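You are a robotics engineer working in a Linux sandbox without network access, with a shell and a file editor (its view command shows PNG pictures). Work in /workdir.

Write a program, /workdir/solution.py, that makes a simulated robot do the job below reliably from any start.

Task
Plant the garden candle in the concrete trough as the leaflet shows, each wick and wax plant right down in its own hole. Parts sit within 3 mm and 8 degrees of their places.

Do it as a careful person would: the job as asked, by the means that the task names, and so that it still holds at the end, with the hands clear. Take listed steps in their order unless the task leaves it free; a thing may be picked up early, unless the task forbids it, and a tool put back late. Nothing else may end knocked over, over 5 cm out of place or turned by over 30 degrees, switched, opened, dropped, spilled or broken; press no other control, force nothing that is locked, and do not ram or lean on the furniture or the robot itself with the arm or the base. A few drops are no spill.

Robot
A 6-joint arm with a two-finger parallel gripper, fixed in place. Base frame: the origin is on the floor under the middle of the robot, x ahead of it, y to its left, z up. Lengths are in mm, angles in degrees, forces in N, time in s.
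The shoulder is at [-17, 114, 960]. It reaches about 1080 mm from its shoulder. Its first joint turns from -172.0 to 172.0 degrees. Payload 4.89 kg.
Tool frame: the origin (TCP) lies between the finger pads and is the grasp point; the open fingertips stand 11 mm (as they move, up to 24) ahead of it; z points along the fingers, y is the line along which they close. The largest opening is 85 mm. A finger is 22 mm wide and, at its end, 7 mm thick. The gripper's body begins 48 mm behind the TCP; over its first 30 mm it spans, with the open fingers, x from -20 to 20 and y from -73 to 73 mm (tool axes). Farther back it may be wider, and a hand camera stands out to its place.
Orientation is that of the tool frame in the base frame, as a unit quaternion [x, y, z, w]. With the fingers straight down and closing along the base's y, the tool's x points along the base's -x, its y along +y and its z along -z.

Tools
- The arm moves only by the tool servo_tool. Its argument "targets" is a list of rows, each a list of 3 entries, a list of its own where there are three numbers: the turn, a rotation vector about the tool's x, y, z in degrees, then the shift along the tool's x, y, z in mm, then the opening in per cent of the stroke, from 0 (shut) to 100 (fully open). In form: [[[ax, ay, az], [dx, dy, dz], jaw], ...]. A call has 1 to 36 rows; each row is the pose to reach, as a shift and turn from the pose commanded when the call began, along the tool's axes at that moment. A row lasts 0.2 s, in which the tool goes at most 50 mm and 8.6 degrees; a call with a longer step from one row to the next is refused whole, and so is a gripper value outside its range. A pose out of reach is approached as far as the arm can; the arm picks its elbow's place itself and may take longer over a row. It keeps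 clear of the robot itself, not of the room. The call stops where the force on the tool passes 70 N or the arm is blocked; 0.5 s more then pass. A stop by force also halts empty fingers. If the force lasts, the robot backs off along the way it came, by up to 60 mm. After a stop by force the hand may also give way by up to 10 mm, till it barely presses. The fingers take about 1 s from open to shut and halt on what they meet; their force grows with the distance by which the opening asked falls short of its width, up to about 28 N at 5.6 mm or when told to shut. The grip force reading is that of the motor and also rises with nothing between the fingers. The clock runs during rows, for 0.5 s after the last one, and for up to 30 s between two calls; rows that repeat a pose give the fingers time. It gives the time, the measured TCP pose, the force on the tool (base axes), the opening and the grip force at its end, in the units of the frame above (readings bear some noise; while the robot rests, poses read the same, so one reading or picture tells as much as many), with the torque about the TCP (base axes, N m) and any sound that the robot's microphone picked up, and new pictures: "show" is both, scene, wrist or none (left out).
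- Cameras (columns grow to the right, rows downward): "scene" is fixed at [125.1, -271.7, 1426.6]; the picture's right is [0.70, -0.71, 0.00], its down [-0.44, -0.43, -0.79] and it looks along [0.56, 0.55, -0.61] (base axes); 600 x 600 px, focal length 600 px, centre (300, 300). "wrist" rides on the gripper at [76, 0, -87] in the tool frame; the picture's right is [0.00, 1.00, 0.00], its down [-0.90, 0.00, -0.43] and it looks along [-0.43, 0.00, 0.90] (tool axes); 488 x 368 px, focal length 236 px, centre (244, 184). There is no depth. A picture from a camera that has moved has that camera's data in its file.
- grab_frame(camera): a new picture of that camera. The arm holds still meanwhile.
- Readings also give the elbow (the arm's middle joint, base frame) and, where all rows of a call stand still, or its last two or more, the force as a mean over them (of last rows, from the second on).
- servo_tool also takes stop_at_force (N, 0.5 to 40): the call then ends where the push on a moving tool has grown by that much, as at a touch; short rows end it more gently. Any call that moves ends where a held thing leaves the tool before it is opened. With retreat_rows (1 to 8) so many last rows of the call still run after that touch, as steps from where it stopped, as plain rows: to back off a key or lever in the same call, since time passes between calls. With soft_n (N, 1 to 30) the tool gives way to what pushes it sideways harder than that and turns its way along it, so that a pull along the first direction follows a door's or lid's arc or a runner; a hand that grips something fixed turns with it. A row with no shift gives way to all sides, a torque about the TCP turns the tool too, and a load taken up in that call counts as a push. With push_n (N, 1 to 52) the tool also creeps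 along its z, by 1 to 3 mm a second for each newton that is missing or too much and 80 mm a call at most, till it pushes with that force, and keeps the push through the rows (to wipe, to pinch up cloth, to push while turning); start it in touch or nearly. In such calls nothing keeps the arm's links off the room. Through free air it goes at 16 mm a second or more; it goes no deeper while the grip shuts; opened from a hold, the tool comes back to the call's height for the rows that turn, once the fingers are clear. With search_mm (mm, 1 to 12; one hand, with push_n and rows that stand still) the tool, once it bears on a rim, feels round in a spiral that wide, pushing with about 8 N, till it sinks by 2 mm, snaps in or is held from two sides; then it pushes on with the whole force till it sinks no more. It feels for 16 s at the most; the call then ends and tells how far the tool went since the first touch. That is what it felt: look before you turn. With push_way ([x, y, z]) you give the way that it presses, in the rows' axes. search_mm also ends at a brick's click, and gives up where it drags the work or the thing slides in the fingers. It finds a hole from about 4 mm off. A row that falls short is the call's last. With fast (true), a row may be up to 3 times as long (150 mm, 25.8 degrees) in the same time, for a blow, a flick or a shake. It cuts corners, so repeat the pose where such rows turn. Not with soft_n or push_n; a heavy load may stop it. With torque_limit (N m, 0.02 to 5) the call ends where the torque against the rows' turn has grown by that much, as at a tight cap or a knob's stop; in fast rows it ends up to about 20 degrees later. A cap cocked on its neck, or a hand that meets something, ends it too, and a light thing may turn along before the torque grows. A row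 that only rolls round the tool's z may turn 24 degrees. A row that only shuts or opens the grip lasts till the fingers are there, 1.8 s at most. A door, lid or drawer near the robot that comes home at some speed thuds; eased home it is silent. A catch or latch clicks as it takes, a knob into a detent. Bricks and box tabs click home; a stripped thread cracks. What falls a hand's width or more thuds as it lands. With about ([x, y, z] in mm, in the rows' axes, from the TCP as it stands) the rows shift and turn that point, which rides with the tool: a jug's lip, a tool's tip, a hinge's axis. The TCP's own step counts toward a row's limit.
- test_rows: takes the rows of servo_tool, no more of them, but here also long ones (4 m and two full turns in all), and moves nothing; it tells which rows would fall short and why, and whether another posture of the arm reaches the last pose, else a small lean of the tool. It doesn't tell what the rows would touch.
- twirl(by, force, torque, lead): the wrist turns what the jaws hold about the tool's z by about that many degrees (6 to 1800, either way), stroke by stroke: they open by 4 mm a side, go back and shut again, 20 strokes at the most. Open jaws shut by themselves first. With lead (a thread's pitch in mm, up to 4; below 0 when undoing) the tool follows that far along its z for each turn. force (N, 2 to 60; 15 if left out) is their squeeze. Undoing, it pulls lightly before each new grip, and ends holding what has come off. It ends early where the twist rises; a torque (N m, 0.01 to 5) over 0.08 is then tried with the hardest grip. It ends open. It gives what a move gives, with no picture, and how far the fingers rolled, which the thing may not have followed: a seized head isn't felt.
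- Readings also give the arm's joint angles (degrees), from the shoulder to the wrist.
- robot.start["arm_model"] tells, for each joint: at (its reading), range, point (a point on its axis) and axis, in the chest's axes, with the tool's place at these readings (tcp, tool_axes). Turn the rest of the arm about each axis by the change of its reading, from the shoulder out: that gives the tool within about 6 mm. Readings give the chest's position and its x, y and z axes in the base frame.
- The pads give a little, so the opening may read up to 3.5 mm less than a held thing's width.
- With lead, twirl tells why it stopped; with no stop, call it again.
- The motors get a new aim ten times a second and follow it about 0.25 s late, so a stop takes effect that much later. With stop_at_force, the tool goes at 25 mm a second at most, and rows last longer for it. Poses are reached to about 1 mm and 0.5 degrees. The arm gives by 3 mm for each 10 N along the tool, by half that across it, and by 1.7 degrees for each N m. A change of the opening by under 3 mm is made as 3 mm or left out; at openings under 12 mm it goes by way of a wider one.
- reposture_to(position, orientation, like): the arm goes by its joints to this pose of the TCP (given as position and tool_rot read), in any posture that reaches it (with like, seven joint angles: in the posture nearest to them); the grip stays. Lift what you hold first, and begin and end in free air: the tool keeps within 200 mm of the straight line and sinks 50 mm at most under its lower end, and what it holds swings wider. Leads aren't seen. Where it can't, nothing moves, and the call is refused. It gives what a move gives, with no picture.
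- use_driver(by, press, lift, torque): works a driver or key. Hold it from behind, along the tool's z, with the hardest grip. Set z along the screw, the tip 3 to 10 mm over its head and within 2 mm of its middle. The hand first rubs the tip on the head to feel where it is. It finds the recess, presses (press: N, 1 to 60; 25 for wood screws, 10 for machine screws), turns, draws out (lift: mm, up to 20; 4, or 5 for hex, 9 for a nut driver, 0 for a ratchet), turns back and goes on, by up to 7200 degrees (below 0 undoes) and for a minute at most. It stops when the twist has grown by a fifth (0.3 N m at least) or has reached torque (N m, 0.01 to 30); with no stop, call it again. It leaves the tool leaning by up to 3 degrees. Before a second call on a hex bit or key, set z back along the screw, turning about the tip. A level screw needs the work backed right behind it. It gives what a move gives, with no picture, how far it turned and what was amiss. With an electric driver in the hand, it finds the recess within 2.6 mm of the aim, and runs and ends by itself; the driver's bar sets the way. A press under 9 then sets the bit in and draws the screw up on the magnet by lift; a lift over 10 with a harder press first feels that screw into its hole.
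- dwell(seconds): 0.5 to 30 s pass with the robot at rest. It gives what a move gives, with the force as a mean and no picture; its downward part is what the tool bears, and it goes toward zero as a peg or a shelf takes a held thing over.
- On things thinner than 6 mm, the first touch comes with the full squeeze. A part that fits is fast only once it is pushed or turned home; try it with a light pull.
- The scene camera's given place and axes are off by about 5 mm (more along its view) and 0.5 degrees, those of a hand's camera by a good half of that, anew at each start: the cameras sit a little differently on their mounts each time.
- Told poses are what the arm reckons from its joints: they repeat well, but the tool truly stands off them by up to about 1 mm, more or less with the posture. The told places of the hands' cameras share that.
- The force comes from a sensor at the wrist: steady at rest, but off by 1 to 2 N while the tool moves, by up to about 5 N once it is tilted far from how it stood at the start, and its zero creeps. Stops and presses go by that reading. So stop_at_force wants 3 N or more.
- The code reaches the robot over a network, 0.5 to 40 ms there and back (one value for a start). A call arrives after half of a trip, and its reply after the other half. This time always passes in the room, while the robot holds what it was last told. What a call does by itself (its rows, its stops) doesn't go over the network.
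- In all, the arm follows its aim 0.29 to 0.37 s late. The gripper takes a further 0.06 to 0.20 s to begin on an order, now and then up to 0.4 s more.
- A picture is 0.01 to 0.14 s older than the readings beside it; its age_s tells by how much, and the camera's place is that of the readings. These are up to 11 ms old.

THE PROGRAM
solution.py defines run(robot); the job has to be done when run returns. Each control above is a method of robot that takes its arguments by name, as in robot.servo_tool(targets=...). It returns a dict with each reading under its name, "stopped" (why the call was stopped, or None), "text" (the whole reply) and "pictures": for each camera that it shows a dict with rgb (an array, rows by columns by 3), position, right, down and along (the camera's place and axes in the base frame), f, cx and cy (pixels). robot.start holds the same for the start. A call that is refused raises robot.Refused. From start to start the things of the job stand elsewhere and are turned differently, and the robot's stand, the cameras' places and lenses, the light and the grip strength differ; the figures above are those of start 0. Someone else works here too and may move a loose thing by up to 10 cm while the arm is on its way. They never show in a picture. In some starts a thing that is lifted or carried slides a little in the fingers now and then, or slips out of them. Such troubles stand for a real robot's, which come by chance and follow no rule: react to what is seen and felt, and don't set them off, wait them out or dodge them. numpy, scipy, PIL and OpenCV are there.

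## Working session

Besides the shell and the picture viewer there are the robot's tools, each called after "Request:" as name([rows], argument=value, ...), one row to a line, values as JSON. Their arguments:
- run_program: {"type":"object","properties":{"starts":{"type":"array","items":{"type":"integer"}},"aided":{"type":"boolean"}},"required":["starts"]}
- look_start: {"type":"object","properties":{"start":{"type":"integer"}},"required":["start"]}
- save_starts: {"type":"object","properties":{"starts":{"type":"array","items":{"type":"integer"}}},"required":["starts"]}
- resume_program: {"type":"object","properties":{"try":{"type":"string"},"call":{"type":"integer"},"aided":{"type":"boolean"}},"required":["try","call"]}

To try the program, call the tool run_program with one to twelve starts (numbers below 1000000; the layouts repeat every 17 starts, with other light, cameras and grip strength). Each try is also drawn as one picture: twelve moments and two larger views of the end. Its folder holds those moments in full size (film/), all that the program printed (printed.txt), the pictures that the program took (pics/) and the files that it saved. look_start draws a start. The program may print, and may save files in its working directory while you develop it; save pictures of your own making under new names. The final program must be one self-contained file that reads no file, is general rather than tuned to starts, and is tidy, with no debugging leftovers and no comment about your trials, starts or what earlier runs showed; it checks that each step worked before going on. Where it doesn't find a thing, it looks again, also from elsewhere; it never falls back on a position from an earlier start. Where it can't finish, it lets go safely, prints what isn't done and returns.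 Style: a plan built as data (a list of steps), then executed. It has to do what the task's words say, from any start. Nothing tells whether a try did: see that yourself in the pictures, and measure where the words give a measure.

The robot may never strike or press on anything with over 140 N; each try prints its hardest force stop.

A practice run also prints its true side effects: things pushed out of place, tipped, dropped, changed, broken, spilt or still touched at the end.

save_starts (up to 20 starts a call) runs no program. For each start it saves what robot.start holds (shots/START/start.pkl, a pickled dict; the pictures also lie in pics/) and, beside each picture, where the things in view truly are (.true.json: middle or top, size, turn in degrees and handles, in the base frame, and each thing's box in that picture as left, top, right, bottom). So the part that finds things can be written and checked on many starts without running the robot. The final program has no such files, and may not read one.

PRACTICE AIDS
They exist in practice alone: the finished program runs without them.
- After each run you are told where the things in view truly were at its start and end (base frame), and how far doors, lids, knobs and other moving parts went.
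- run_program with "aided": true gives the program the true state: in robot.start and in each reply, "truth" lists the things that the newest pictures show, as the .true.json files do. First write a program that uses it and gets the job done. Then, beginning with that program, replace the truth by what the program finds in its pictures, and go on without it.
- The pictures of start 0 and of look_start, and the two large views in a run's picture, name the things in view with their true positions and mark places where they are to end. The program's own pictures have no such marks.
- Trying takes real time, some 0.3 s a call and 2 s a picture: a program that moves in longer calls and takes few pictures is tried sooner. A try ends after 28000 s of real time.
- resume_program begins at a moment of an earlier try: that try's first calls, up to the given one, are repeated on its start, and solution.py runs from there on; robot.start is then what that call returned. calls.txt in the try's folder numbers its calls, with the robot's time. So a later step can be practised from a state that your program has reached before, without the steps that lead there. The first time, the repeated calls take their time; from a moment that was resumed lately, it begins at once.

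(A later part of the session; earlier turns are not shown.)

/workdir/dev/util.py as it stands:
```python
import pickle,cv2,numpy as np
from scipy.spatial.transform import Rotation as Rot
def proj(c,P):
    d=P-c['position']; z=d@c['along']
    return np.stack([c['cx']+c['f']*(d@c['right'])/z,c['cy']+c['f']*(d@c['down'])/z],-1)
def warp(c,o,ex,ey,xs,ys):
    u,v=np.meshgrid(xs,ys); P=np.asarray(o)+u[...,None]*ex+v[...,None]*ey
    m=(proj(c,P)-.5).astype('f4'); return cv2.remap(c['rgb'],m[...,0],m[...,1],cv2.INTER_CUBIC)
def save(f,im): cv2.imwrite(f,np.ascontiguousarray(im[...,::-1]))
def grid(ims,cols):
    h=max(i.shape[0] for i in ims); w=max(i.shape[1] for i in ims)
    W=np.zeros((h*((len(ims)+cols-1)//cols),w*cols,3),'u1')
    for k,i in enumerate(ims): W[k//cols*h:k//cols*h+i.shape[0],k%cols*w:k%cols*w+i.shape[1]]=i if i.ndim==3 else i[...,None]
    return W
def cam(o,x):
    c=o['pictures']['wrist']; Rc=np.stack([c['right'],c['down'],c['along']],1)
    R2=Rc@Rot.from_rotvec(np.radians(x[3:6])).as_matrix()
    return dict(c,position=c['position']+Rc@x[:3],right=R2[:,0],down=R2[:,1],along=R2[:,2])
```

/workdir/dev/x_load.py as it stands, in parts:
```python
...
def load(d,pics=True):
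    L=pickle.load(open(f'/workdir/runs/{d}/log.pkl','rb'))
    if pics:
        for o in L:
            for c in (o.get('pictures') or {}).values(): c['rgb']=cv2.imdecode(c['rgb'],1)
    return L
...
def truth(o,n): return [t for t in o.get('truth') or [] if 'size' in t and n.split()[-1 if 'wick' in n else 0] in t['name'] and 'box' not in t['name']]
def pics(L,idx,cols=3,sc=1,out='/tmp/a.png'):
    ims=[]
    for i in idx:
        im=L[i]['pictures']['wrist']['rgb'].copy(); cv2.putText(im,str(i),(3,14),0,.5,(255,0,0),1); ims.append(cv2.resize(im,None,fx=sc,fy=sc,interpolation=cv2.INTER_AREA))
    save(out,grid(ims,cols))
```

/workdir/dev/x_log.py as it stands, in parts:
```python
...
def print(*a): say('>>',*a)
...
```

```bash
cd /workdir && cat dev/p7_job.py dev/x_log.py dev/x_load.py dev/rep.py
```

```text
# ---------------------------------------------------------------- the job

class Job:
    # Tool positions and outward leans from which the camera sees the whole table.
    SURVEY = [(430, 540, 1040, 0), (430, 220, 1040, 0), (430, -100, 1040, 0), (570, 40, 1040, 0),
              (570, 400, 1040, 0), (720, 520, 1060, 12), (720, 200, 1060, 12), (720, -160, 1060, 12)]
    ATTEMPTS = 9

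    def __init__(self, robot, parts):
        self.robot, self.parts = robot, parts
        self.arm, self.camera, self.scene = Arm(robot), Camera(), Scene(parts)
        self.planner = Planner(self.arm, self.scene)
        self.overview = []
        self.held = None

    # Moving and looking.

    def view(self):
        reply = self.arm.reply
        if "wrist" not in reply["pictures"]:
            reply = dict(reply, pictures=self.robot.grab_frame(camera="wrist")["pictures"])
        return View(reply, self.camera)

    def run_through(self, poses, show=False, **options):
        done = self.arm.follow(poses, show, **options)
        self.check_hold()
        if not done:
            raise Trouble(f"the arm was {self.arm.reply['stopped']}")

    def check_hold(self):
        if self.held and self.arm.width < self.held.kind.width - 4:
            self.held.foot = None
            self.forget_load()
            raise Trouble("it slipped from the fingers")

    def go(self, q, show=False):
        corners = self.planner.route(q, [self.held])
        try:
            self.run_through(self.arm.sweep(corners) or [(self.arm.p, self.arm.R)], show)
        except Trouble:
            self.planner.shunned.append(q)
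            raise

    def look_at(self, point, earlier=(), distance=170, slants=(20, 38, 54), beside=None):
        self.go(self.planner.viewpoint(point, earlier, distance, slants, beside), show=True)
        return self.view()

    def look_over(self, point, earlier=()):
        return self.look_at(np.r_[point[:2], TABLE + 20], earlier, 330, (8, 22, 34))

    def sweep_table(self):
        poses = self.SURVEY if self.arm.p[1] > 220 else self.SURVEY[2::-1] + self.SURVEY[4:2:-1] + self.SURVEY[:4:-1]
        views = []
        for *position, lean in poses:
            q = self.arm.kin.inverse(np.array(position, float), turn([0, 1.0, 0], -lean) @ DOWN)
            corners = [self.arm.q, q] if self.scene.front is None else self.planner.route(q)
            self.run_through(self.arm.sweep(corners), show=True)
            views.append(self.view())
        return views

    def recheck(self, views):
        """Looks afresh for those fixtures that the views don't show where they were."""
        scene = self.scene
        doubtful = scene.moved(views)
        for fixture in doubtful:
            place = fixture.pose[:2]
            fresh = [self.look_over(place)]
            fresh.append(self.look_over(place, fresh))
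            others = [other for other in scene.fixtures if other not in doubtful]
            if fixture.locate(fresh, place - 260, place + 260, others) and fixture is scene.trough:
                scene.trough.settle(fresh)
                scene.carry_along()
        return doubtful

    def search(self, part):
        """Looks for a part that has gone missing: round the hand first, then all over the table."""
        views = [self.look_over(self.last_seen)]
        views.append(self.look_over(self.last_seen, views))
        self.recheck(views)
        if self.scene.find(part, views, agreeing=np.median):
            return
        views = self.sweep_table()
        self.recheck(views)
        front, left = self.scene.front, self.scene.left
        nooks = [(front + 450, left - 1200), (front + 150, left - 1200), (front + 550, left - 150),
                 (front + 550, left - 800), self.scene.trough.pose]
        while not self.scene.find(part, views, agreeing=np.median):
            if not nooks:
                raise Trouble("it is nowhere to be seen")
            place = np.array(nooks.pop())
            views = [self.look_over(place)]
            views.append(self.look_over(place, views))

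    def examine(self, part):
        """Looks at a part from several sides till the views agree on how it lies."""
        scene, views = self.scene, []
        for _ in range(9):
            if part.foot is None:
                self.search(part)
                views = []
            self.last_seen = part.centre
            views.append(self.look_at(part.centre, views))
            if not scene.find(part, views, near=part.centre):
                views = views[-1:]
                if self.recheck(views) or not scene.find(part, views):
                    part.foot = None
            elif sum(scene.shows(view, part, part.foot, part.axis) is not None for view in views) >= 3:
                if self.recheck(views):
                    scene.find(part, views, near=part.centre)
                for other in self.parts:
                    if other is not part and not other.planted and other.foot is not None:
                        if np.linalg.norm(other.centre - part.centre) < 110:
                            scene.find(other, views, near=other.centre)
                return views
        raise Trouble("the pictures don't agree on where it is")

    def find_hole(self, part, beside):
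        """Looks at the trough and measures its holes."""
        trough, views = self.scene.trough, []
        for _ in range(4):
            views.append(self.look_at(trough.hole(part.spot), views, 190, (8, 20, 32), beside))
            if self.recheck(views[-1:]):
                views = []
                continue
            trough.settle(views[-1:])
            self.scene.carry_along()
            if trough.dark_disc(views[-1], trough.hole(part.spot)) is not None:
                return
        raise Trouble("its hole isn't to be seen")

    # Handling.

    def forget_load(self):
        self.held, self.planner.load = None, np.zeros((0, 3))

    def pick(self, part, move, views):
        arm, scene = self.arm, self.scene
        arm.opening = part.kind.width + 14
        p, R = move.pick(part.foot, part.axis)
        self.go(arm.kin.inverse(p - Planner.BACK * R[:, 2], R), show=True)
        view = self.view()
        if (scene.shows(view, part, part.foot, part.axis) or 1) < 0.6 or scene.shows(view, part, part.foot, part.axis) == 0:
            raise Trouble("it has been moved")
        part.foot, part.axis, _ = scene.refit(part, views + [view], part.centre, part.axis)
        p, R = move.pick(part.foot, part.axis)
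        arm.opening = move.opening
        self.run_through(arm.line(p - 30 * R[:, 2], R))
        arm.follow(arm.line(p, R, 5), stop_at_force=6)
        if np.linalg.norm(arm.p - p) > 3.5:
            self.planner.shunned.append(arm.q)
            raise Trouble("the fingers met something on the way to it")
        if np.linalg.norm(arm.p - p) > 0.8 and not arm.reply["stopped"]:
            arm.follow([(p, R)], stop_at_force=6)
        arm.grip(0, show=True)
        if not -3 < arm.width - part.kind.width < 3:
            raise Trouble(f"the fingers shut to {arm.width} mm")
        self.held = part
        self.planner.load = (part.foot + part.points @ frame_about(part.axis).T - arm.p) @ arm.R
        self.last_seen, part.foot = part.centre, None
        self.run_through(arm.line(arm.p + Planner.LIFT * UP, step=10))

    def let_go(self, part):
        self.arm.grip(part.kind.width + Planner.LET_GO)
        self.forget_load()
        self.run_through(self.arm.line(self.arm.p - Planner.BACK * self.arm.R[:, 2], step=9))

    def lay_down(self, part, move):
        arm = self.arm
        p, R = move.put(*move.rest)
        self.go(arm.kin.inverse(p + Planner.LIFT * UP, R))
        self.run_through(arm.line(p + 10 * UP, R))
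        arm.follow(arm.line(p - 1.5 * UP, R, 1.5), stop_at_force=3)
        self.check_hold()
        self.last_seen = move.rest[0]
        self.let_go(part)
        part.foot, part.axis = move.rest

    def insert(self, part, move):
        arm, scene = self.arm, self.scene
        depth = part.kind.depth
        for reach in (5, 9, 12):
            p, R = move.put(scene.seat(part), UP)
            self.find_hole(part, arm.kin.inverse(p + Planner.LIFT * UP, R))
            p, R = move.put(scene.seat(part), UP)
            self.go(arm.kin.inverse(p + Planner.LIFT * UP, R), show=True)
            self.run_through(arm.line(p + (depth + 9) * UP, R))
            arm.follow(arm.line(p, R, 2), stop_at_force=4)
            self.check_hold()
            touch = arm.p[2]
            entered = max(p[2] + 5, touch - 7)
            for options in ({"rows": 6}, {"rows": 3, "search_mm": reach}):
                if arm.p[2] > entered:
                    arm.push(7, **options)
                    self.check_hold()
            if arm.p[2] <= entered:
                arm.push(15, 8)
                self.last_seen = scene.seat(part)
                self.let_go(part)
                part.foot, part.axis = scene.seat(part), UP
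                return
            self.run_through(arm.line(arm.p + 25 * UP, step=8))
        raise Trouble("it doesn't go into its hole")

    def press_home(self, part):
        """Presses on top of a part that stands in its hole, and feels whether it is right down."""
        arm, scene = self.arm, self.scene
        top = scene.seat(part) + part.hull.top * UP
        azimuth, lean, spin = (a.ravel() for a in np.meshgrid(np.arange(0, 360, 45), [0, 15, 30], SPINS))
        R = Rotation.from_rotvec(heading(azimuth) * lean[:, None], degrees=True).as_matrix() @ turn(UP, spin) @ DOWN
        p = top - fingertip(0) * R[:, :, 2]
        costs = self.planner.rate(p, R, [(0, 0, 0), (0, 20, 0), (0, 55, 0)], [part], 2)
        if not np.isfinite(costs.min()):
            raise Trouble("its top can't be reached")
        p, R = p[costs.argmin()], R[costs.argmin()]
        arm.opening = 0
        self.go(arm.kin.inverse(p + 55 * UP, R), show=True)
        if (scene.shows(self.view(), part, scene.seat(part), UP) or 0) < 0.55:
            raise Trouble("it doesn't stand in its hole")
        self.run_through(arm.line(p + 14 * UP, R))
        arm.follow(arm.line(p - 3 * UP, R, 2), stop_at_force=4)
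        if arm.reply["stopped"]:
            arm.push(15, 8)
        height = arm.p[2] - p[2]
        print("press height", round(height, 1))
        self.run_through(arm.line(p + 45 * UP, R, 12))
        if abs(height) > 2.5:
            raise Trouble(f"its top is felt {height:.1f} mm from where it belongs")
        part.planted = True

    def recover(self):
        """Gets the hand empty and clear after a trouble."""
        arm, part = self.arm, self.held
        if part:
            self.last_seen = arm.p
            for place in self.planner.free_places(3):
                lowest = (self.planner.load @ arm.R.T)[:, 2].min()
                q = arm.kin.inverse(place + (Planner.LIFT - lowest) * UP, arm.R)
                if arm.kin.allowed(q) and self.planner.room(q[None], part.kind.width)[0] > 15:
                    self.go(q)
                    break
            arm.follow(arm.line(arm.p - 70 * UP, step=3), stop_at_force=4)
            self.last_seen = arm.p
            self.let_go(part)
        elif self.planner.room(arm.q[None], arm.width)[0] < 15:
            arm.grip(min(max(arm.width + 6, arm.opening), STROKE))
            arm.follow(arm.line(arm.p - 30 * arm.R[:, 2] + 10 * UP, step=8), stop_at_force=15)

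    def bring(self, part):
        """One go at a part: it ends in its hole, or lying better than before."""
        views = self.examine(part)
        if np.linalg.norm(part.foot[:2] - self.scene.seat(part)[:2]) > 4 or part.axis[2] < 0.97:
            move = self.planner.move(part)
            print("move", part.name, part.centre.round(1), "tilt", angle_between(part.axis, UP).round(), "k", move.k, "rest", move.rest and angle_between(move.rest[1], UP).round())
            self.pick(part, move, views)
            if move.rest:
                self.lay_down(part, move)
                return
            self.insert(part, move)
        self.press_home(part)

    # The steps of the plan.

    def survey(self):
        for _ in range(3):
            self.overview = self.sweep_table()
            self.camera.balance(self.overview)
            self.scene.map_fixtures(self.overview)
            if self.scene.trough.pose is not None:
                return
        raise Trouble("the trough is nowhere to be seen")

    def calibrate(self):
        """Learns from the trough's holes how the camera sits on its mount."""
        trough, views = self.scene.trough, []
        for _ in range(9):
            middle = trough.hole((0, 0))
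            self.planner.shunned = [view.posture for view in views]
            views.append(self.look_at(middle, views, 215, (15, 28, 38)))
            if self.recheck(views[-1:]):
                views = []
            elif len(views) >= 4 and trough.calibrate(views, self.camera) < 0.9:
                break
        else:
            raise Trouble("the trough's holes can't be measured")
        self.planner.shunned = []
        for view in self.overview:
            view.seat(self.camera.mount)
        self.scene.map_fixtures(self.overview)
        for fixture in self.scene.fixtures[1:]:
            fixture.pose = fixture.refine(self.overview, fixture.pose, self.scene.fixtures)[0]
        for part in self.parts:
            self.scene.find(part, self.overview, agreeing=np.median)

    def plant(self, *names):
        """Plants the parts of one step of the leaflet; those that lie or stand far off go in first."""
        parts = [part for part in self.parts if part.name in names and not part.planted]
        for part in sorted(parts, key=lambda p: 0 if p.foot is None else 500 * p.axis[2] - np.hypot(*p.foot[:2])):
            self.planner.shunned = []
            self.last_seen = self.scene.seat(part)
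            for _ in range(self.ATTEMPTS):
                try:
                    self.recover()
                    self.bring(part)
                except (Trouble, self.robot.Refused) as trouble:
                    print(f"{part.name}: {trouble}")
                if part.planted:
                    break

    def inspect(self):
        """Looks at the planted parts once more, and plants again what isn't in its hole."""
        middle = self.scene.trough.hole((0, 0)) + 15 * UP
        views = [self.look_at(middle, (), 250, (8, 20))]
        views.append(self.look_at(middle, views, 250, (20, 32)))
        self.recheck(views)
        for part in self.parts:
            overlaps = [self.scene.shows(view, part, self.scene.seat(part), UP) for view in views]
            part.planted &= max(overlap or 0 for overlap in overlaps) > 0.5
        self.plant(*(part.name for part in self.parts))

    def stand_clear(self):
        self.recover()
        if self.scene.front is not None:
            self.go(self.arm.kin.inverse(np.array([430.0, 220.0, 1040.0]), DOWN))


# The leaflet's garden: each part's colour, kind and hole in the trough's own frame.
GARDEN = [
    ("left wick", "brown", WICK, (-47, -14.5)),
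    ("right wick", "brown", WICK, (47, -14.5)),
    ("tall cactus", "dark green", TALL, (-80, 26.5)),
    ("purple rosette", "purple", rosette(19), (-27, 26.5)),
    ("round cactus", "light green", ROUND, (27, 26.5)),
    ("orange rosette", "orange", rosette(19), (80, 26.5)),
    ("pink bloom", "pink", BLOOM, (-93, -26.5)),
    ("teal rosette", "teal", rosette(20), (0, -26.5)),
    ("yellow bloom", "yellow", BLOOM, (93, -26.5)),
]

PLAN = [
    (Job.survey,),
    (Job.calibrate,),
    (Job.plant, "left wick", "right wick"),
    (Job.plant, "tall cactus", "purple rosette", "round cactus", "orange rosette"),
    (Job.plant, "pink bloom", "teal rosette", "yellow bloom"),
    (Job.inspect,),
]


def run(robot):
    job = Job(robot, [Part(*row) for row in GARDEN])
    for steps in (PLAN, [(Job.stand_clear,)]):
        try:
            for step, *arguments in steps:
                step(job, *arguments)
        except (Trouble, robot.Refused) as trouble:
            print(f"Stopped in {step.__name__}: {trouble}")
    missing = [part.name for part in job.parts if not part.planted]
    print("Not done: " + ", ".join(missing) if missing else "All wicks and plants are in their holes.")


import pickle, sys, time, traceback, builtins
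_run=run
class Rec:
    def __init__(s,robot): s.r=robot; s.start=robot.start; s.log=[robot.start]; s.Refused=robot.Refused; s.t=time.process_time()
    def __getattr__(s,n):
        f=getattr(s.r,n)
        def g(**k):
            fr=sys._getframe(1); st=[]; part=None
            while fr:
                if type(fr.f_locals.get('self')).__name__=='Job':
                    if fr.f_code.co_name not in('run_through','go'): st.append(fr.f_code.co_name)
                    part=fr.f_locals.get('part',None) or part; s.job=fr.f_locals['self']
                fr=fr.f_back
            cpu=time.process_time()-s.t
            o=f(**k); s.t=time.process_time(); o['tag']='/'.join(st[::-1]); o['part']=getattr(part,'name',''); o['args']={a:b for a,b in k.items() if a!='targets'}; s.log.append(o)
            J=s.job; o['state']=dict(mount=J.camera.mount.copy(),gains=J.camera.gains.copy(),edges=(J.scene.front,J.scene.left),fix=[f.pose for f in J.scene.sought],parts=[(p.foot,p.axis,p.planted) for p in J.parts],q=J.arm.q,opening=J.arm.opening)
            say('#%d'%(len(s.log)-1),o['part'][:6],'/'.join(st[::-1][-3:]),'t',o.get('clock'),'cpu %.1f'%cpu,o.get('position'),'tilt %d'%angle_between(Rotation.from_quat(o['tool_rot']).as_matrix()[:,2],-UP) if 'tool_rot' in o else '','F',o.get('ft_force'),'w',o.get('width'),'P'*bool(o.get('pictures')),(o.get('stopped') or '')[:70],o.get('the tool went since the first touch',''))
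            return o
        return g
LINES=[]
def say(*a): LINES.append(' '.join(str(x) for x in a))
def print(*a): say('>>',*a)
def run(robot):
    r=Rec(robot)
    try: _run(r)
    except Exception: say('>> CRASH',traceback.format_exc())
    for o in r.log:
        for c in (o.get('pictures') or {}).values(): c['rgb']=cv2.imencode('.png',np.ascontiguousarray(c['rgb']))[1]
    pickle.dump(r.log,open('log.pkl','wb')); open('trace.txt','w').write('\n'.join(LINES)+'\n')
    builtins.print(LINES[-1][-300:])
import sys,time,glob,re,os; sys.path.insert(0,'/workdir/dev')
from util import *
exec(open('/workdir/dev/_all.py').read())
np.set_printoptions(linewidth=220,suppress=True,precision=1)
def load(d,pics=True):
    L=pickle.load(open(f'/workdir/runs/{d}/log.pkl','rb'))
    if pics:
        for o in L:
            for c in (o.get('pictures') or {}).values(): c['rgb']=cv2.imdecode(c['rgb'],1)
    return L
class Dummy:
    def __init__(s,o): s.start=o; s.Refused=KeyError
def job_at(L,i):
    J=Job(Dummy(L[0]),[Part(*r) for r in GARDEN]); st=L[i]['state']; J.arm.note(L[i]); J.arm.opening=st['opening']
    J.camera.mount=st['mount']; J.camera.gains=st['gains']; J.scene.front,J.scene.left=st['edges']
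    for f,p in zip(J.scene.sought,st['fix']): f.pose=p
    for p,(f,a,pl) in zip(J.parts,st['parts']): p.foot,p.axis,p.planted=f,a,pl
    return J
def part(J,n): return [p for p in J.parts if p.name.startswith(n)][0]
def truth(o,n): return [t for t in o.get('truth') or [] if 'size' in t and n.split()[-1 if 'wick' in n else 0] in t['name'] and 'box' not in t['name']]
def pics(L,idx,cols=3,sc=1,out='/tmp/a.png'):
    ims=[]
    for i in idx:
        im=L[i]['pictures']['wrist']['rgb'].copy(); cv2.putText(im,str(i),(3,14),0,.5,(255,0,0),1); ims.append(cv2.resize(im,None,fx=sc,fy=sc,interpolation=cv2.INTER_AREA))
    save(out,grid(ims,cols))
exec(open('/workdir/dev/x_load.py').read())
for d in sorted(sum([glob.glob(f'/workdir/runs/{a}*') for a in sys.argv[1:]],[]),key=lambda d:(d.split('_')[0],int(d.split('start')[1]))):
    d=os.path.basename(d)
    if not os.path.exists(f'/workdir/runs/{d}/log.pkl'): print(d,'NO LOG'); continue
    L=load(d,False); T=open(f'/workdir/runs/{d}/trace.txt').read().split('\n'); out=[]; last=0; H=[]
    for l in T:
        if l.startswith('#'): last=int(l.split()[0][1:])
        elif l.startswith('>> press'): H.append(float(l.split()[-1]))
        elif l.startswith('>> move'):
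            if 'tilt 0.0' not in l or 'None' not in l: out.append((last,re.sub(r'\[.*\] ','',l[8:]).replace('.0','').replace(' rest None','')))
        elif l and 'All wicks' not in l: out.append((last,l.strip('> ')[:170]))
    ref=None; nre=0; ns=0
    for i,o in enumerate(L[1:],1):
        F=o.get('ft_force',[0,0,0])
        if np.hypot(*F[:2])>7 or abs(F[2])>19: out.append((i,f"F{np.array(F).round()} {o['tag'].split('/')[-1]}"))
        if 'search_mm' in o['args']: out.append((i,f"search {o['part'][:6]} {o.get('the tool went since the first touch')} {o['clock']-L[i-1]['clock']:.0f}s"))
        if 'recheck' in o['tag'] and 'recheck' not in L[i-1].get('tag',''): out.append((i,'recheck'))
        if '/search' in o['tag'] and '/search' not in L[i-1].get('tag',''): out.append((i,'SEARCH '+o['part'][:6]))
        held=o['state']['opening']==0 and o.get('width',0)>5
        if not held: ref=None
        elif o.get('pictures') and truth(o,o['part']):
            R=Rot.from_quat(o['tool_rot']).as_matrix(); c=min([(np.array(t['centre'])-o['position'])@R for t in truth(o,o['part'])],key=np.linalg.norm)
            if ref is None: ref=c
            elif np.linalg.norm(c-ref)>1.8: out.append((i,f"SLID {o['part'][:6]} {c-ref}")); ref=c
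    print(d,len(L),'calls',L[-1].get('clock'),'s press',min(H+[0]),max(H+[-9]),'OK' if any('All wicks' in l for l in T) else 'FAILED','| '+'; '.join(f'#{i} {m}' for i,m in sorted(out,key=lambda x:x[0])))
```

```bash
cd /workdir && sed -n 13,125p runs/010_start7/trace.txt | cut -c1-200
```

```text
#13  calibrate/look_at t 43.1 cpu 0.1 [712.1, 268.3, 876.9] tilt 26 F [0.5, 0.7, 0.1] w 85.3   
#14  calibrate/look_at t 45.1 cpu 0.0 [705.5, 279.1, 881.8] tilt 32 F [0.2, 0.3, 0.4] w 85.3 P  
#15 right  bring/examine/look_at t 51.6 cpu 4.6 [730.9, 484.4, 841.2] tilt 9 F [0.0, -0.1, 0.0] w 85.3 P  
#16 right  bring/examine/look_at t 57.0 cpu 0.2 [740.4, 487.6, 860.0] tilt 32 F [-1.0, 0.4, -1.7] w 85.3   
#17 right  bring/examine/look_at t 59.0 cpu 0.0 [743.8, 484.2, 856.1] tilt 37 F [-1.2, 1.0, -1.8] w 85.3 P  
#18 right  bring/examine/look_at t 63.6 cpu 0.2 [718.9, 511.3, 847.8] tilt 37 F [-0.4, 0.3, -0.1] w 85.3 P  
>> move right wick [743.1 511.4 770.3] tilt 0.0 k 240 rest None
#19 right  plant/bring/pick t 68.5 cpu 2.1 [743.1, 511.0, 839.8] tilt 0 F [-0.1, 0.0, -0.2] w 21.6 P  
#20 right  plant/bring/pick t 69.3 cpu 0.1 [743.1, 511.1, 825.0] tilt 0 F [0.0, -0.5, 0.4] w 21.6   
#21 right  plant/bring/pick t 71.3 cpu 0.0 [743.2, 511.1, 795.1] tilt 0 F [0.2, 0.4, 0.5] w 21.6   
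#22 right  plant/bring/pick t 72.9 cpu 0.0 [743.1, 511.1, 795.0] tilt 0 F [-0.1, 0.3, 0.6] w 8.0 P  
#23 right  plant/bring/pick t 74.3 cpu 0.0 [743.1, 511.0, 829.9] tilt 0 F [0.6, 0.6, 0.0] w 8.0   
#24 right  insert/find_hole/look_at t 76.3 cpu 0.0 [776.6, 356.0, 874.1] tilt 1 F [0.6, 0.1, -0.1] w 0.0 P stopped in row 7: the held thing left the tool; the commanded pose is  
>> right wick: it slipped from the fingers
#25 right  search/look_over/look_at t 80.5 cpu 0.0 [719.0, 501.4, 988.5] tilt 10 F [-0.4, 0.2, -0.5] w 0.0 P  
#26 right  search/look_over/look_at t 85.3 cpu 0.0 [747.5, 454.3, 974.8] tilt 14 F [-0.3, 0.7, -0.7] w 0.0   
#27 right  search/look_over/look_at t 89.1 cpu 0.0 [768.1, 420.6, 969.6] tilt 21 F [-0.7, 0.5, -1.5] w 0.0 P  
#28 right  bring/examine/look_at t 91.3 cpu 0.4 [688.4, 416.7, 830.6] tilt 3 F [0.3, -0.2, 0.6] w 0.0 P  
#29 right  bring/examine/look_at t 96.7 cpu 0.1 [697.2, 385.8, 848.7] tilt 35 F [-0.7, 1.3, -1.5] w 0.0   
#30 right  bring/examine/look_at t 99.4 cpu 0.0 [668.7, 364.9, 807.4] tilt 47 F [-1.0, 1.1, -1.8] w 0.0 P  
#31 right  bring/examine/look_at t 104.9 cpu 0.2 [668.5, 371.8, 819.4] tilt 44 F [-1.8, 0.6, -2.5] w 0.0   
#32 right  bring/examine/look_at t 106.8 cpu 0.0 [665.5, 368.2, 802.6] tilt 47 F [-2.0, 1.1, -2.4] w 0.0 P  
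>> right wick: the fingers can't get at it
#33 right  bring/examine/look_at t 111.1 cpu 1.0 [677.7, 410.3, 820.6] tilt 10 F [-0.6, -0.1, -0.3] w 0.0 P  
#34 right  bring/examine/look_at t 116.6 cpu 0.1 [683.6, 379.0, 860.9] tilt 39 F [-0.9, 0.6, -1.5] w 0.0   
#35 right  bring/examine/look_at t 119.2 cpu 0.0 [669.2, 364.0, 808.3] tilt 47 F [-1.2, 1.2, -1.3] w 0.0 P  
#36 right  bring/examine/look_at t 125.0 cpu 0.2 [735.3, 427.4, 866.7] tilt 6 F [0.1, -0.3, 0.3] w 0.0   
#37 right  bring/examine/look_at t 129.0 cpu 0.0 [701.8, 432.0, 822.7] tilt 24 F [0.5, 0.1, 1.6] w 0.0 P  
>> right wick: the fingers can't get at it
#38 right  bring/examine/look_at t 131.8 cpu 1.6 [701.5, 432.2, 820.9] tilt 25 F [0.6, 0.6, 1.6] w 0.0 P  
#39 right  bring/examine/look_at t 138.1 cpu 0.6 [726.6, 448.1, 905.4] tilt 28 F [0.4, 0.3, 1.5] w 0.0   
#40 right  bring/examine/look_at t 141.9 cpu 0.0 [750.8, 474.1, 877.6] tilt 37 F [0.6, 0.7, 1.4] w 0.0 P  
#41 right  bring/examine/look_at t 148.0 cpu 1.3 [740.6, 444.9, 841.3] tilt 8 F [-0.2, 0.4, 0.8] w 0.0   
#42 right  bring/examine/look_at t 150.4 cpu 0.0 [738.4, 439.9, 843.0] tilt 3 F [0.0, 0.3, 0.1] w 0.0 P  
#43 right  bring/examine/look_at t 156.6 cpu 1.0 [704.7, 407.8, 853.8] tilt 20 F [0.0, 0.9, 0.0] w 0.0   
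#44 right  bring/examine/look_at t 160.2 cpu 0.0 [669.0, 381.6, 812.0] tilt 32 F [-0.6, 1.0, -0.4] w 0.0 P  
#45 right  bring/examine/look_at t 165.8 cpu 0.4 [660.9, 395.6, 823.2] tilt 43 F [-1.1, 0.9, -1.9] w 0.0   
#46 right  bring/examine/look_at t 167.9 cpu 0.0 [651.7, 396.0, 805.1] tilt 47 F [-1.4, 1.3, -1.9] w 0.0 P  
>> right wick: the fingers can't get at it
#47 right  bring/examine/look_at t 172.2 cpu 1.1 [677.4, 410.9, 820.3] tilt 9 F [-1.0, 0.1, -0.6] w 0.0 P  
#48 right  bring/examine/look_at t 177.8 cpu 0.1 [673.8, 400.4, 853.5] tilt 33 F [-0.2, 0.8, -0.2] w 0.0   
#49 right  bring/examine/look_at t 181.2 cpu 0.0 [652.7, 388.8, 809.6] tilt 47 F [-0.5, 1.2, 0.1] w 0.0 P  
#50 right  bring/examine/look_at t 186.6 cpu 0.2 [658.5, 395.9, 825.0] tilt 44 F [-1.7, 1.4, -2.0] w 0.0   
#51 right  bring/examine/look_at t 188.6 cpu 0.0 [651.3, 396.2, 802.8] tilt 47 F [-1.1, 1.3, -1.8] w 0.0 P  
>> move right wick [750.6 449.7 781.4] tilt 73.0 k 368 rest None
#52 right  plant/bring/pick t 197.8 cpu 3.6 [786.8, 462.7, 878.0] tilt 9 F [-0.6, 0.3, 0.0] w 20.9   
#53 right  plant/bring/pick t 201.6 cpu 0.0 [766.5, 468.6, 841.0] tilt 13 F [0.0, -0.1, 1.0] w 20.9 P  
#54 right  plant/bring/pick t 203.1 cpu 0.1 [763.9, 466.7, 827.1] tilt 13 F [0.0, 0.1, 0.9] w 12.7   
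#55 right  plant/bring/pick t 205.1 cpu 0.0 [759.4, 461.0, 797.8] tilt 14 F [0.4, -0.4, 1.0] w 12.7   
#56 right  plant/bring/pick t 206.5 cpu 0.0 [759.4, 461.0, 798.0] tilt 14 F [-0.2, 0.6, 1.7] w 7.6 P  
#57 right  plant/bring/pick t 207.9 cpu 0.0 [759.9, 461.3, 832.2] tilt 14 F [0.4, 0.2, 0.9] w 7.6   
#58 right  insert/find_hole/look_at t 213.1 cpu 0.1 [780.3, 370.7, 836.6] tilt 26 F [0.4, 0.7, 0.9] w 7.6   
#59 right  insert/find_hole/look_at t 217.5 cpu 0.0 [681.2, 255.1, 826.5] tilt 48 F [-0.5, 0.3, 1.0] w 7.6 P  
#60 right  plant/bring/insert t 219.9 cpu 0.1 [745.7, 219.5, 844.3] tilt 59 F [0.1, 1.5, 1.5] w 7.6 P  
#61 right  plant/bring/insert t 220.7 cpu 0.0 [744.8, 218.8, 834.0] tilt 60 F [0.0, 1.5, 1.0] w 7.6   
#62 right  plant/bring/insert t 223.9 cpu 0.0 [745.4, 218.0, 809.2] tilt 60 F [-0.1, 1.1, 1.0] w 7.6   
#63 right  plant/bring/insert t 226.1 cpu 0.0 [745.4, 218.3, 802.9] tilt 60 F [-0.5, 0.5, 13.5] w 7.6   
#64 right  bring/insert/let_go t 227.5 cpu 0.0 [745.3, 218.3, 802.8] tilt 60 F [-0.1, 1.0, 1.4] w 15.5   
#65 right  bring/insert/let_go t 229.3 cpu 0.0 [711.6, 237.7, 820.2] tilt 60 F [-0.1, 1.0, 0.7] w 15.5   
#66 right  plant/bring/press_home t 233.1 cpu 0.0 [756.2, 212.3, 896.7] tilt 0 F [0.2, 0.0, 0.5] w 0.0 P  
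#67 right  plant/bring/press_home t 234.2 cpu 0.0 [755.2, 212.7, 856.2] tilt 0 F [-0.5, -0.1, 0.5] w 0.0   
#68 right  plant/bring/press_home t 236.7 cpu 0.0 [755.1, 212.7, 839.4] tilt 0 F [-0.2, -0.1, 0.5] w 0.0   
>> press height -2.8
#69 right  plant/bring/press_home t 238.0 cpu 0.0 [756.3, 213.0, 886.7] tilt 0 F [-0.2, 0.0, 0.3] w 0.0   
>> right wick: its top is felt -2.8 mm from where it belongs
#70 right  bring/examine/look_at t 239.3 cpu 0.0 [735.5, 224.1, 870.0] tilt 3 F [-0.3, -0.2, 0.5] w 0.0 P  
#71 right  bring/examine/look_at t 244.2 cpu 0.2 [733.5, 223.1, 850.2] tilt 23 F [0.4, 0.1, 1.1] w 0.0   
#72 right  bring/examine/look_at t 248.0 cpu 0.0 [740.9, 235.6, 859.5] tilt 40 F [0.5, 0.6, 2.2] w 0.0 P  
#73 right  bring/examine/look_at t 253.7 cpu 0.3 [730.7, 258.0, 854.2] tilt 50 F [0.0, 0.8, 0.4] w 0.0   
#74 right  bring/examine/look_at t 255.7 cpu 0.0 [712.6, 255.6, 823.0] tilt 55 F [-0.2, 1.2, 0.8] w 0.0 P  
>> move right wick [765.2 207.1 785.7] tilt 90.0 k 364 rest None
#75 right  plant/bring/pick t 263.2 cpu 1.5 [805.2, 184.3, 844.5] tilt 37 F [-0.9, 0.4, -0.3] w 20.9 P  
#76 right  plant/bring/pick t 264.1 cpu 0.1 [795.5, 189.8, 832.0] tilt 37 F [-0.5, 0.4, 0.0] w 20.9   
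#77 right  plant/bring/pick t 265.9 cpu 0.0 [781.1, 199.1, 809.2] tilt 37 F [-0.6, 0.2, 0.4] w 20.9   
#78 right  plant/bring/pick t 266.7 cpu 0.0 [780.4, 198.1, 809.5] tilt 37 F [-0.8, 0.4, 0.3] w 20.9   
#79 right  plant/bring/pick t 268.1 cpu 0.0 [780.4, 198.1, 809.5] tilt 37 F [-0.7, 0.4, 0.1] w 7.6 P  
#80 right  plant/bring/pick t 269.5 cpu 0.0 [781.2, 198.7, 844.1] tilt 37 F [-0.6, 0.3, -0.2] w 7.6   
#81 right  insert/find_hole/look_at t 273.5 cpu 0.1 [703.5, 242.3, 858.1] tilt 24 F [-0.2, 0.0, 0.6] w 7.6 P  
#82 right  plant/bring/insert t 276.3 cpu 0.2 [735.9, 224.0, 844.4] tilt 52 F [-0.4, 1.2, 1.1] w 7.6 P  
#83 right  plant/bring/insert t 277.1 cpu 0.0 [735.6, 223.9, 834.0] tilt 52 F [-0.2, 0.9, 1.2] w 7.6   
#84 right  plant/bring/insert t 279.3 cpu 0.0 [735.3, 224.3, 824.2] tilt 52 F [0.1, 1.0, 0.6] w 7.6  stopped in row 9: the force on the tool changed by as much as was aske 
#85 right  plant/bring/insert t 281.1 cpu 0.0 [735.1, 224.1, 815.4] tilt 52 F [-0.4, 1.0, 1.3] w 7.6   
#86 right  plant/bring/insert t 283.3 cpu 0.0 [735.5, 225.3, 808.1] tilt 53 F [0.0, 1.0, 13.6] w 7.6   
#87 right  bring/insert/let_go t 284.9 cpu 0.0 [735.3, 225.5, 808.2] tilt 53 F [0.0, 0.9, 0.9] w 15.5   
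#88 right  bring/insert/let_go t 286.5 cpu 0.0 [704.5, 242.0, 829.4] tilt 52 F [0.2, 0.7, 0.6] w 15.5   
#89 right  plant/bring/press_home t 289.9 cpu 0.0 [755.6, 212.8, 897.5] tilt 0 F [0.2, 0.1, 0.5] w 0.0 P  
#90 right  plant/bring/press_home t 291.0 cpu 0.0 [755.7, 212.7, 855.9] tilt 0 F [0.2, 0.3, 0.7] w 0.0   
#91 right  plant/bring/press_home t 293.7 cpu 0.0 [755.0, 212.7, 841.6] tilt 0 F [0.1, -0.2, 0.8] w 0.0  stopped in row 9: the force on the tool changed by as much as was aske 
#92 right  plant/bring/press_home t 295.9 cpu 0.0 [756.3, 213.3, 841.3] tilt 0 F [-1.0, -0.4, 15.9] w 0.0   
>> press height -0.9
#93 right  plant/bring/press_home t 297.3 cpu 0.0 [754.2, 212.1, 879.4] tilt 0 F [-0.1, -0.2, 0.1] w 0.0   
#94 left w bring/examine/look_at t 299.5 cpu 0.0 [722.0, 452.2, 857.2] tilt 9 F [-0.1, 0.0, -0.3] w 0.0 P  
#95 left w bring/examine/look_at t 304.3 cpu 0.2 [687.2, 395.8, 825.4] tilt 37 F [-1.3, 0.7, -1.1] w 0.0 P  
#96 left w bring/examine/look_at t 309.4 cpu 0.3 [665.8, 369.7, 802.1] tilt 47 F [-1.8, 1.1, -1.9] w 0.0 P  
#97 left w bring/examine/look_at t 316.6 cpu 1.8 [708.7, 379.9, 856.3] tilt 5 F [-0.3, 0.3, -0.5] w 0.0   
#98 left w bring/examine/look_at t 318.4 cpu 0.0 [714.1, 382.2, 835.2] tilt 3 F [0.0, 0.1, 0.6] w 0.0 P  
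#99 left w bring/examine/look_at t 323.7 cpu 0.5 [720.4, 427.4, 833.0] tilt 21 F [0.4, -0.2, 1.5] w 0.0   
#100 left w bring/examine/look_at t 325.7 cpu 0.0 [713.8, 431.4, 820.9] tilt 24 F [0.4, 0.3, 1.8] w 0.0 P  
>> left wick: the fingers can't get at it
#101 left w bring/examine/look_at t 328.1 cpu 1.2 [714.4, 432.3, 822.1] tilt 24 F [0.5, 0.0, 1.2] w 0.0 P  
#102 left w bring/examine/look_at t 333.0 cpu 0.2 [718.1, 433.7, 820.0] tilt 23 F [0.2, 0.5, 1.4] w 0.0   
#103 left w bring/examine/look_at t 334.2 cpu 0.0 [713.4, 432.4, 823.1] tilt 24 F [0.7, 0.1, 1.1] w 0.0 P  
#104 left w bring/examine/look_at t 339.3 cpu 0.2 [672.3, 395.7, 816.3] tilt 40 F [-1.3, 0.6, -1.5] w 0.0 P  
>> left wick: the fingers can't get at it
#105 left w bring/examine/look_at t 343.1 cpu 1.0 [707.2, 431.3, 822.5] tilt 3 F [-0.1, 0.0, 0.5] w 0.0 P  
#106 left w bring/examine/look_at t 348.1 cpu 0.2 [709.7, 415.6, 821.6] tilt 14 F [0.6, -0.1, 0.7] w 0.0   
#107 left w bring/examine/look_at t 350.5 cpu 0.0 [708.0, 408.8, 828.0] tilt 21 F [0.8, 0.3, 1.6] w 0.0 P  
#108 left w bring/examine/look_at t 354.1 cpu 0.4 [739.4, 183.8, 882.6] tilt 9 F [-0.2, 0.3, -0.1] w 0.0 P  
>> move left wick [700.5 402.4 761.7] tilt 43.0 k 206 rest None
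#109 left w plant/bring/pick t 358.9 cpu 1.2 [732.1, 406.8, 832.0] tilt 25 F [0.2, -0.3, 0.9] w 20.9 P  
>> left wick: it has been moved
#110 left w bring/examine/look_at t 361.4 cpu 0.1 [742.0, 402.4, 831.2] tilt 18 F [0.6, 0.2, 1.2] w 20.9 P  
#111 left w bring/examine/look_at t 367.1 cpu 0.3 [705.5, 387.6, 838.8] tilt 37 F [-1.4, 0.6, -1.8] w 20.9 P  
```

```bash
cd /workdir && cat > /tmp/t.py <<'E'
exec(open('/workdir/dev/x_load.py').read())
L=load('010_start7')
idx=[i for i,o in enumerate(L) if o.get('pictures') and 14<i<112]
for i in idx:
    print(i,L[i]['part'],L[i]['tag'].split('/')[-2:],[(t['name'][:9],t['centre'],t.get('tilt'),) for t in truth(L[i],'wick')], [ (p[0],p[1]) for p in L[i]['state']['parts'][:2]])
print(truth(L[idx[0]],'wick'))
pics(L,idx[:12],4,0.8)
E
python /tmp/t.py | cut -c1-330
```

```text
15 right wick ['examine', 'look_at'] [('wooden tu', [743.0, 512.0, 771.0], 0), ('wooden tu', [752.0, 454.0, 771.0], 0)] [(array([751.1, 454.2, 740. ]), array([0., 0., 1.])), (array([742.9, 511.9, 740. ]), array([0., 0., 1.]))]
17 right wick ['examine', 'look_at'] [('wooden tu', [743.0, 512.0, 771.0], 0), ('wooden tu', [752.0, 454.0, 771.0], 0)] [(array([751.1, 454.2, 740. ]), array([0., 0., 1.])), (array([751.3, 495.3, 758.4]), array([-0.3,  0.5,  0.8]))]
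18 right wick ['examine', 'look_at'] [('wooden tu', [743.0, 512.0, 771.0], 0), ('wooden tu', [752.0, 454.0, 771.0], 0)] [(array([751.1, 454.2, 740. ]), array([0., 0., 1.])), (array([743.3, 510.4, 744.6]), array([0., 0., 1.]))]
19 right wick ['bring', 'pick'] [('wooden tu', [743.0, 512.0, 771.0], 0), ('wooden tu', [752.0, 454.0, 771.0], 0)] [(array([751.6, 453.8, 743.9]), array([0., 0., 1.])), (array([743.1, 511.4, 744.3]), array([0., 0., 1.]))]
22 right wick ['bring', 'pick'] [('wooden tu', [743.0, 511.0, 771.0], 0), ('wooden tu', [752.0, 454.0, 771.0], 0)] [(array([751.6, 453.8, 743.9]), array([0., 0., 1.])), (array([743.2, 511.3, 744.4]), array([0., 0., 1.]))]
24 right wick ['find_hole', 'look_at'] [('wooden tu', [707.0, 405.0, 744.0], 90), ('wooden tu', [751.0, 451.0, 771.0], 12)] [(array([751.6, 453.8, 743.9]), array([0., 0., 1.])), (None, array([0., 0., 1.]))]
25 right wick ['look_over', 'look_at'] [('wooden tu', [707.0, 408.0, 744.0], 90), ('wooden tu', [751.0, 451.0, 771.0], 12)] [(array([751.6, 453.8, 743.9]), array([0., 0., 1.])), (None, array([0., 0., 1.]))]
27 right wick ['look_over', 'look_at'] [('wooden tu', [707.0, 408.0, 744.0], 90), ('wooden tu', [751.0, 451.0, 771.0], 12)] [(array([751.6, 453.8, 743.9]), array([0., 0., 1.])), (None, array([0., 0., 1.]))]
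28 right wick ['examine', 'look_at'] [('wooden tu', [707.0, 408.0, 744.0], 90), ('wooden tu', [751.0, 451.0, 771.0], 12)] [(array([751.6, 453.8, 743.9]), array([0., 0., 1.])), (array([684.6, 409.1, 743.8]), array([ 0.9, -0.1,  0.3]))]
30 right wick ['examine', 'look_at'] [('wooden tu', [707.0, 408.0, 744.0], 90), ('wooden tu', [751.0, 451.0, 771.0], 12)] [(array([751.6, 453.8, 743.9]), array([0., 0., 1.])), (array([682.6, 409.1, 743.9]), array([ 1. , -0.1,  0.2]))]
32 right wick ['examine', 'look_at'] [('wooden tu', [707.0, 408.0, 744.0], 90), ('wooden tu', [751.0, 451.0, 771.0], 12)] [(array([751.6, 453.8, 743.9]), array([0., 0., 1.])), (array([733.4, 406.2, 744. ]), array([-1.,  0.,  0.]))]
33 right wick ['examine', 'look_at'] [('wooden tu', [707.0, 408.0, 744.0], 90), ('wooden tu', [751.0, 451.0, 771.0], 12)] [(array([751.6, 456.1, 744.9]), array([-0. , -0.2,  1. ])), (array([681.3, 408.5, 747. ]), array([ 1. , -0. , -0.1]))]
35 right wick ['examine', 'look_at'] [('wooden tu', [707.0, 408.0, 744.0], 90), ('wooden tu', [751.0, 451.0, 771.0], 12)] [(array([751.6, 456.1, 744.9]), array([-0. , -0.2,  1. ])), (array([682.4, 409.8, 743.8]), array([ 1. , -0.1,  0.3]))]
37 right wick ['examine', 'look_at'] [('wooden tu', [707.0, 408.0, 744.0], 90), ('wooden tu', [751.0, 451.0, 771.0], 12)] [(array([751.6, 456.1, 744.9]), array([-0. , -0.2,  1. ])), (array([681.6, 408.7, 746.7]), array([ 1. , -0. , -0.1]))]
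38 right wick ['examine', 'look_at'] [('wooden tu', [707.0, 408.0, 744.0], 90), ('wooden tu', [751.0, 451.0, 771.0], 12)] [(array([750.2, 449.1, 740. ]), array([0., 0., 1.])), (array([733.6, 406.4, 744. ]), array([-1. ,  0.1,  0. ]))]
40 right wick ['examine', 'look_at'] [('wooden tu', [707.0, 408.0, 744.0], 90), ('wooden tu', [751.0, 451.0, 771.0], 12)] [(array([750.2, 449.1, 740. ]), array([0., 0., 1.])), (array([756. , 453.4, 774.8]), array([ 0.2, -0. ,  1. ]))]
42 right wick ['examine', 'look_at'] [('wooden tu', [707.0, 408.0, 744.0], 90), ('wooden tu', [751.0, 451.0, 771.0], 12)] [(array([750.2, 449.1, 740. ]), array([0., 0., 1.])), (array([763.8, 419.8, 741.7]), array([-0.2,  0.3,  0.9]))]
44 right wick ['examine', 'look_at'] [('wooden tu', [707.0, 408.0, 744.0], 90), ('wooden tu', [751.0, 451.0, 771.0], 12)] [(array([750.2, 449.1, 740. ]), array([0., 0., 1.])), (array([734.8, 405.9, 748.5]), array([-1. ,  0.1, -0.1]))]
46 right wick ['examine', 'look_at'] [('wooden tu', [707.0, 408.0, 744.0], 90), ('wooden tu', [751.0, 451.0, 771.0], 12)] [(array([750.2, 449.1, 740. ]), array([0., 0., 1.])), (array([681.4, 410.9, 750.6]), array([ 1. , -0.1, -0.1]))]
47 right wick ['examine', 'look_at'] [('wooden tu', [707.0, 408.0, 744.0], 90), ('wooden tu', [751.0, 451.0, 771.0], 12)] [(array([751.3, 456. , 744.6]), array([-0. , -0.2,  1. ])), (array([681.4, 409.4, 745.5]), array([ 1. , -0.1, -0. ]))]
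49 right wick ['examine', 'look_at'] [('wooden tu', [707.0, 408.0, 744.0], 90), ('wooden tu', [751.0, 451.0, 771.0], 12)] [(array([751.3, 456. , 744.6]), array([-0. , -0.2,  1. ])), (array([682.4, 409.6, 743.8]), array([ 0.9, -0.1,  0.3]))]
51 right wick ['examine', 'look_at'] [('wooden tu', [707.0, 408.0, 744.0], 90), ('wooden tu', [751.0, 451.0, 771.0], 12)] [(array([751.3, 456. , 744.6]), array([-0. , -0.2,  1. ])), (array([680.9, 409.8, 744. ]), array([ 1. , -0.1,  0. ]))]
53 right wick ['bring', 'pick'] [('wooden tu', [707.0, 408.0, 744.0], 90), ('wooden tu', [751.0, 451.0, 771.0], 12)] [(array([735. , 430.2, 774. ]), array([0.6, 0.7, 0.3])), (array([735. , 430.2, 774. ]), array([0.6, 0.7, 0.3]))]
56 right wick ['bring', 'pick'] [('wooden tu', [707.0, 408.0, 744.0], 90), ('wooden tu', [751.0, 450.0, 771.0], 10)] [(array([735. , 430.2, 774. ]), array([0.6, 0.7, 0.3])), (array([735.7, 430.6, 774.4]), array([0.6, 0.8, 0.3]))]
59 right wick ['find_hole', 'look_at'] [('wooden tu', [707.0, 408.0, 744.0], 90), ('wooden tu', [697.0, 247.0, 802.0], 72)] [(array([735. , 430.2, 774. ]), array([0.6, 0.7, 0.3])), (None, array([0.6, 0.8, 0.3]))]
60 right wick ['bring', 'insert'] [('wooden tu', [707.0, 408.0, 744.0], 90), ('wooden tu', [765.0, 209.0, 824.0], 83)] [(array([735. , 430.2, 774. ]), array([0.6, 0.7, 0.3])), (None, array([0.6, 0.8, 0.3]))]
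66 right wick ['bring', 'press_home'] [('wooden tu', [707.0, 408.0, 744.0], 90), ('wooden tu', [765.0, 207.0, 785.0], 90)] [(array([735. , 430.2, 774. ]), array([0.6, 0.7, 0.3])), (array([755.5, 212.7, 766. ]), array([0., 0., 1.]))]
70 right wick ['examine', 'look_at'] [('wooden tu', [707.0, 408.0, 744.0], 90), ('wooden tu', [765.0, 207.0, 785.0], 90)] [(array([735. , 430.2, 774. ]), array([0.6, 0.7, 0.3])), (array([755.5, 212.7, 766. ]), array([0., 0., 1.]))]
72 right wick ['examine', 'look_at'] [('wooden tu', [707.0, 408.0, 744.0], 90), ('wooden tu', [765.0, 207.0, 785.0], 90)] [(array([735. , 430.2, 774. ]), array([0.6, 0.7, 0.3])), (array([786.8, 194.7, 792.3]), array([-0.9,  0.5, -0.2]))]
74 right wick ['examine', 'look_at'] [('wooden tu', [707.0, 408.0, 744.0], 90), ('wooden tu', [765.0, 207.0, 785.0], 90)] [(array([735. , 430.2, 774. ]), array([0.6, 0.7, 0.3])), (array([742.4, 219.8, 785.5]), array([ 0.9, -0.5,  0. ]))]
75 right wick ['bring', 'pick'] [('wooden tu', [707.0, 408.0, 744.0], 90), ('wooden tu', [765.0, 207.0, 785.0], 90)] [(array([735. , 430.2, 774. ]), array([0.6, 0.7, 0.3])), (array([742.5, 219.8, 785.9]), array([ 0.9, -0.5, -0. ]))]
79 right wick ['bring', 'pick'] [('wooden tu', [707.0, 408.0, 744.0], 90), ('wooden tu', [765.0, 207.0, 785.0], 90)] [(array([735. , 430.2, 774. ]), array([0.6, 0.7, 0.3])), (array([742.4, 219.8, 785.7]), array([ 0.9, -0.5,  0. ]))]
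81 right wick ['find_hole', 'look_at'] [('wooden tu', [707.0, 408.0, 744.0], 90), ('wooden tu', [715.0, 235.0, 831.0], 152)] [(array([735. , 430.2, 774. ]), array([0.6, 0.7, 0.3])), (None, array([ 0.9, -0.5,  0. ]))]
82 right wick ['bring', 'insert'] [('wooden tu', [707.0, 408.0, 744.0], 90), ('wooden tu', [757.0, 212.0, 827.0], 179)] [(array([735. , 430.2, 774. ]), array([0.6, 0.7, 0.3])), (None, array([ 0.9, -0.5,  0. ]))]
89 right wick ['bring', 'press_home'] [('wooden tu', [707.0, 408.0, 744.0], 90), ('wooden tu', [756.0, 213.0, 792.0], 180)] [(array([735. , 430.2, 774. ]), array([0.6, 0.7, 0.3])), (array([755.5, 212.7, 766. ]), array([0., 0., 1.]))]
94 left wick ['examine', 'look_at'] [('wooden tu', [707.0, 408.0, 744.0], 90), ('wooden tu', [756.0, 213.0, 792.0], 180)] [(array([735. , 430.2, 774. ]), array([0.6, 0.7, 0.3])), (array([755.5, 212.7, 766. ]), array([0., 0., 1.]))]
95 left wick ['examine', 'look_at'] [('wooden tu', [707.0, 408.0, 744.0], 90), ('wooden tu', [756.0, 213.0, 792.0], 180)] [(array([683. , 409.1, 744. ]), array([ 1. , -0.1,  0.2])), (array([755.5, 212.7, 766. ]), array([0., 0., 1.]))]
96 left wick ['examine', 'look_at'] [('wooden tu', [707.0, 408.0, 744.0], 90), ('wooden tu', [756.0, 213.0, 792.0], 180)] [(array([733.5, 406.3, 744. ]), array([-1. ,  0.1,  0. ])), (array([755.5, 212.7, 766. ]), array([0., 0., 1.]))]
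98 left wick ['examine', 'look_at'] [('wooden tu', [707.0, 408.0, 744.0], 90), ('wooden tu', [756.0, 213.0, 792.0], 180)] [(array([682.8, 413.3, 743.4]), array([ 0.4, -0.7,  0.5])), (array([755.5, 212.7, 766. ]), array([0., 0., 1.]))]
100 left wick ['examine', 'look_at'] [('wooden tu', [707.0, 408.0, 744.0], 90), ('wooden tu', [756.0, 213.0, 792.0], 180)] [(array([681.3, 409. , 745.6]), array([ 1. , -0.1, -0. ])), (array([755.5, 212.7, 766. ]), array([0., 0., 1.]))]
101 left wick ['examine', 'look_at'] [('wooden tu', [707.0, 408.0, 744.0], 90), ('wooden tu', [756.0, 213.0, 792.0], 180)] [(array([681.6, 409.1, 744. ]), array([ 1. , -0.1,  0. ])), (array([755.5, 212.7, 766. ]), array([0., 0., 1.]))]
103 left wick ['examine', 'look_at'] [('wooden tu', [707.0, 408.0, 744.0], 90), ('wooden tu', [756.0, 213.0, 792.0], 180)] [(array([682. , 409.3, 744. ]), array([ 1. , -0.1,  0.1])), (array([755.5, 212.7, 766. ]), array([0., 0., 1.]))]
104 left wick ['examine', 'look_at'] [('wooden tu', [707.0, 408.0, 744.0], 90), ('wooden tu', [756.0, 213.0, 792.0], 180)] [(array([681.1, 409.2, 744. ]), array([ 1. , -0.1,  0. ])), (array([755.5, 212.7, 766. ]), array([0., 0., 1.]))]
105 left wick ['examine', 'look_at'] [('wooden tu', [707.0, 408.0, 744.0], 90), ('wooden tu', [756.0, 213.0, 792.0], 180)] [(array([681.3, 409.4, 744.9]), array([ 1. , -0.1, -0. ])), (array([755.5, 212.7, 766. ]), array([0., 0., 1.]))]
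107 left wick ['examine', 'look_at'] [('wooden tu', [707.0, 408.0, 744.0], 90), ('wooden tu', [756.0, 213.0, 792.0], 180)] [(array([680.8, 407.5, 749.5]), array([ 1. , -0. , -0.1])), (array([755.5, 212.7, 766. ]), array([0., 0., 1.]))]
108 left wick ['examine', 'look_at'] [('wooden tu', [707.0, 408.0, 744.0], 90), ('wooden tu', [756.0, 213.0, 792.0], 180)] [(array([755.8, 207.9, 781. ]), array([0., 0., 1.])), (array([755.5, 212.7, 766. ]), array([0., 0., 1.]))]
109 left wick ['bring', 'pick'] [('wooden tu', [707.0, 408.0, 744.0], 90), ('wooden tu', [756.0, 213.0, 792.0], 180)] [(array([684.3, 409.8, 742.7]), array([ 0.6, -0.3,  0.7])), (array([755.5, 212.7, 766. ]), array([0., 0., 1.]))]
110 left wick ['examine', 'look_at'] [('wooden tu', [707.0, 408.0, 744.0], 90), ('wooden tu', [756.0, 213.0, 792.0], 180)] [(array([684.3, 409.8, 742.7]), array([ 0.6, -0.3,  0.7])), (array([755.5, 212.7, 766. ]), array([0., 0., 1.]))]
111 left wick ['examine', 'look_at'] [('wooden tu', [707.0, 408.0, 744.0], 90), ('wooden tu', [756.0, 213.0, 792.0], 180)] [(array([727. , 416.1, 775.4]), array([-0.8, -0.1, -0.5])), (array([755.5, 212.7, 766. ]), array([0., 0., 1.]))]
[{'name': 'wooden tube wick', 'centre': [743.0, 512.0, 771.0], 'size': [8.0, 8.0, 52.0], 'yaw': -82.0, 'tilt': 0, 'foot_top_z': [745.0, 797.0]}, {'name': 'wooden tube wick', 'centre': [752.0, 454.0, 771.0], 'size': [8.0, 8.0, 52.0], 'yaw': -82.0, 'tilt': 0, 'foot_top_z': [745.0, 797.0]}]
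```

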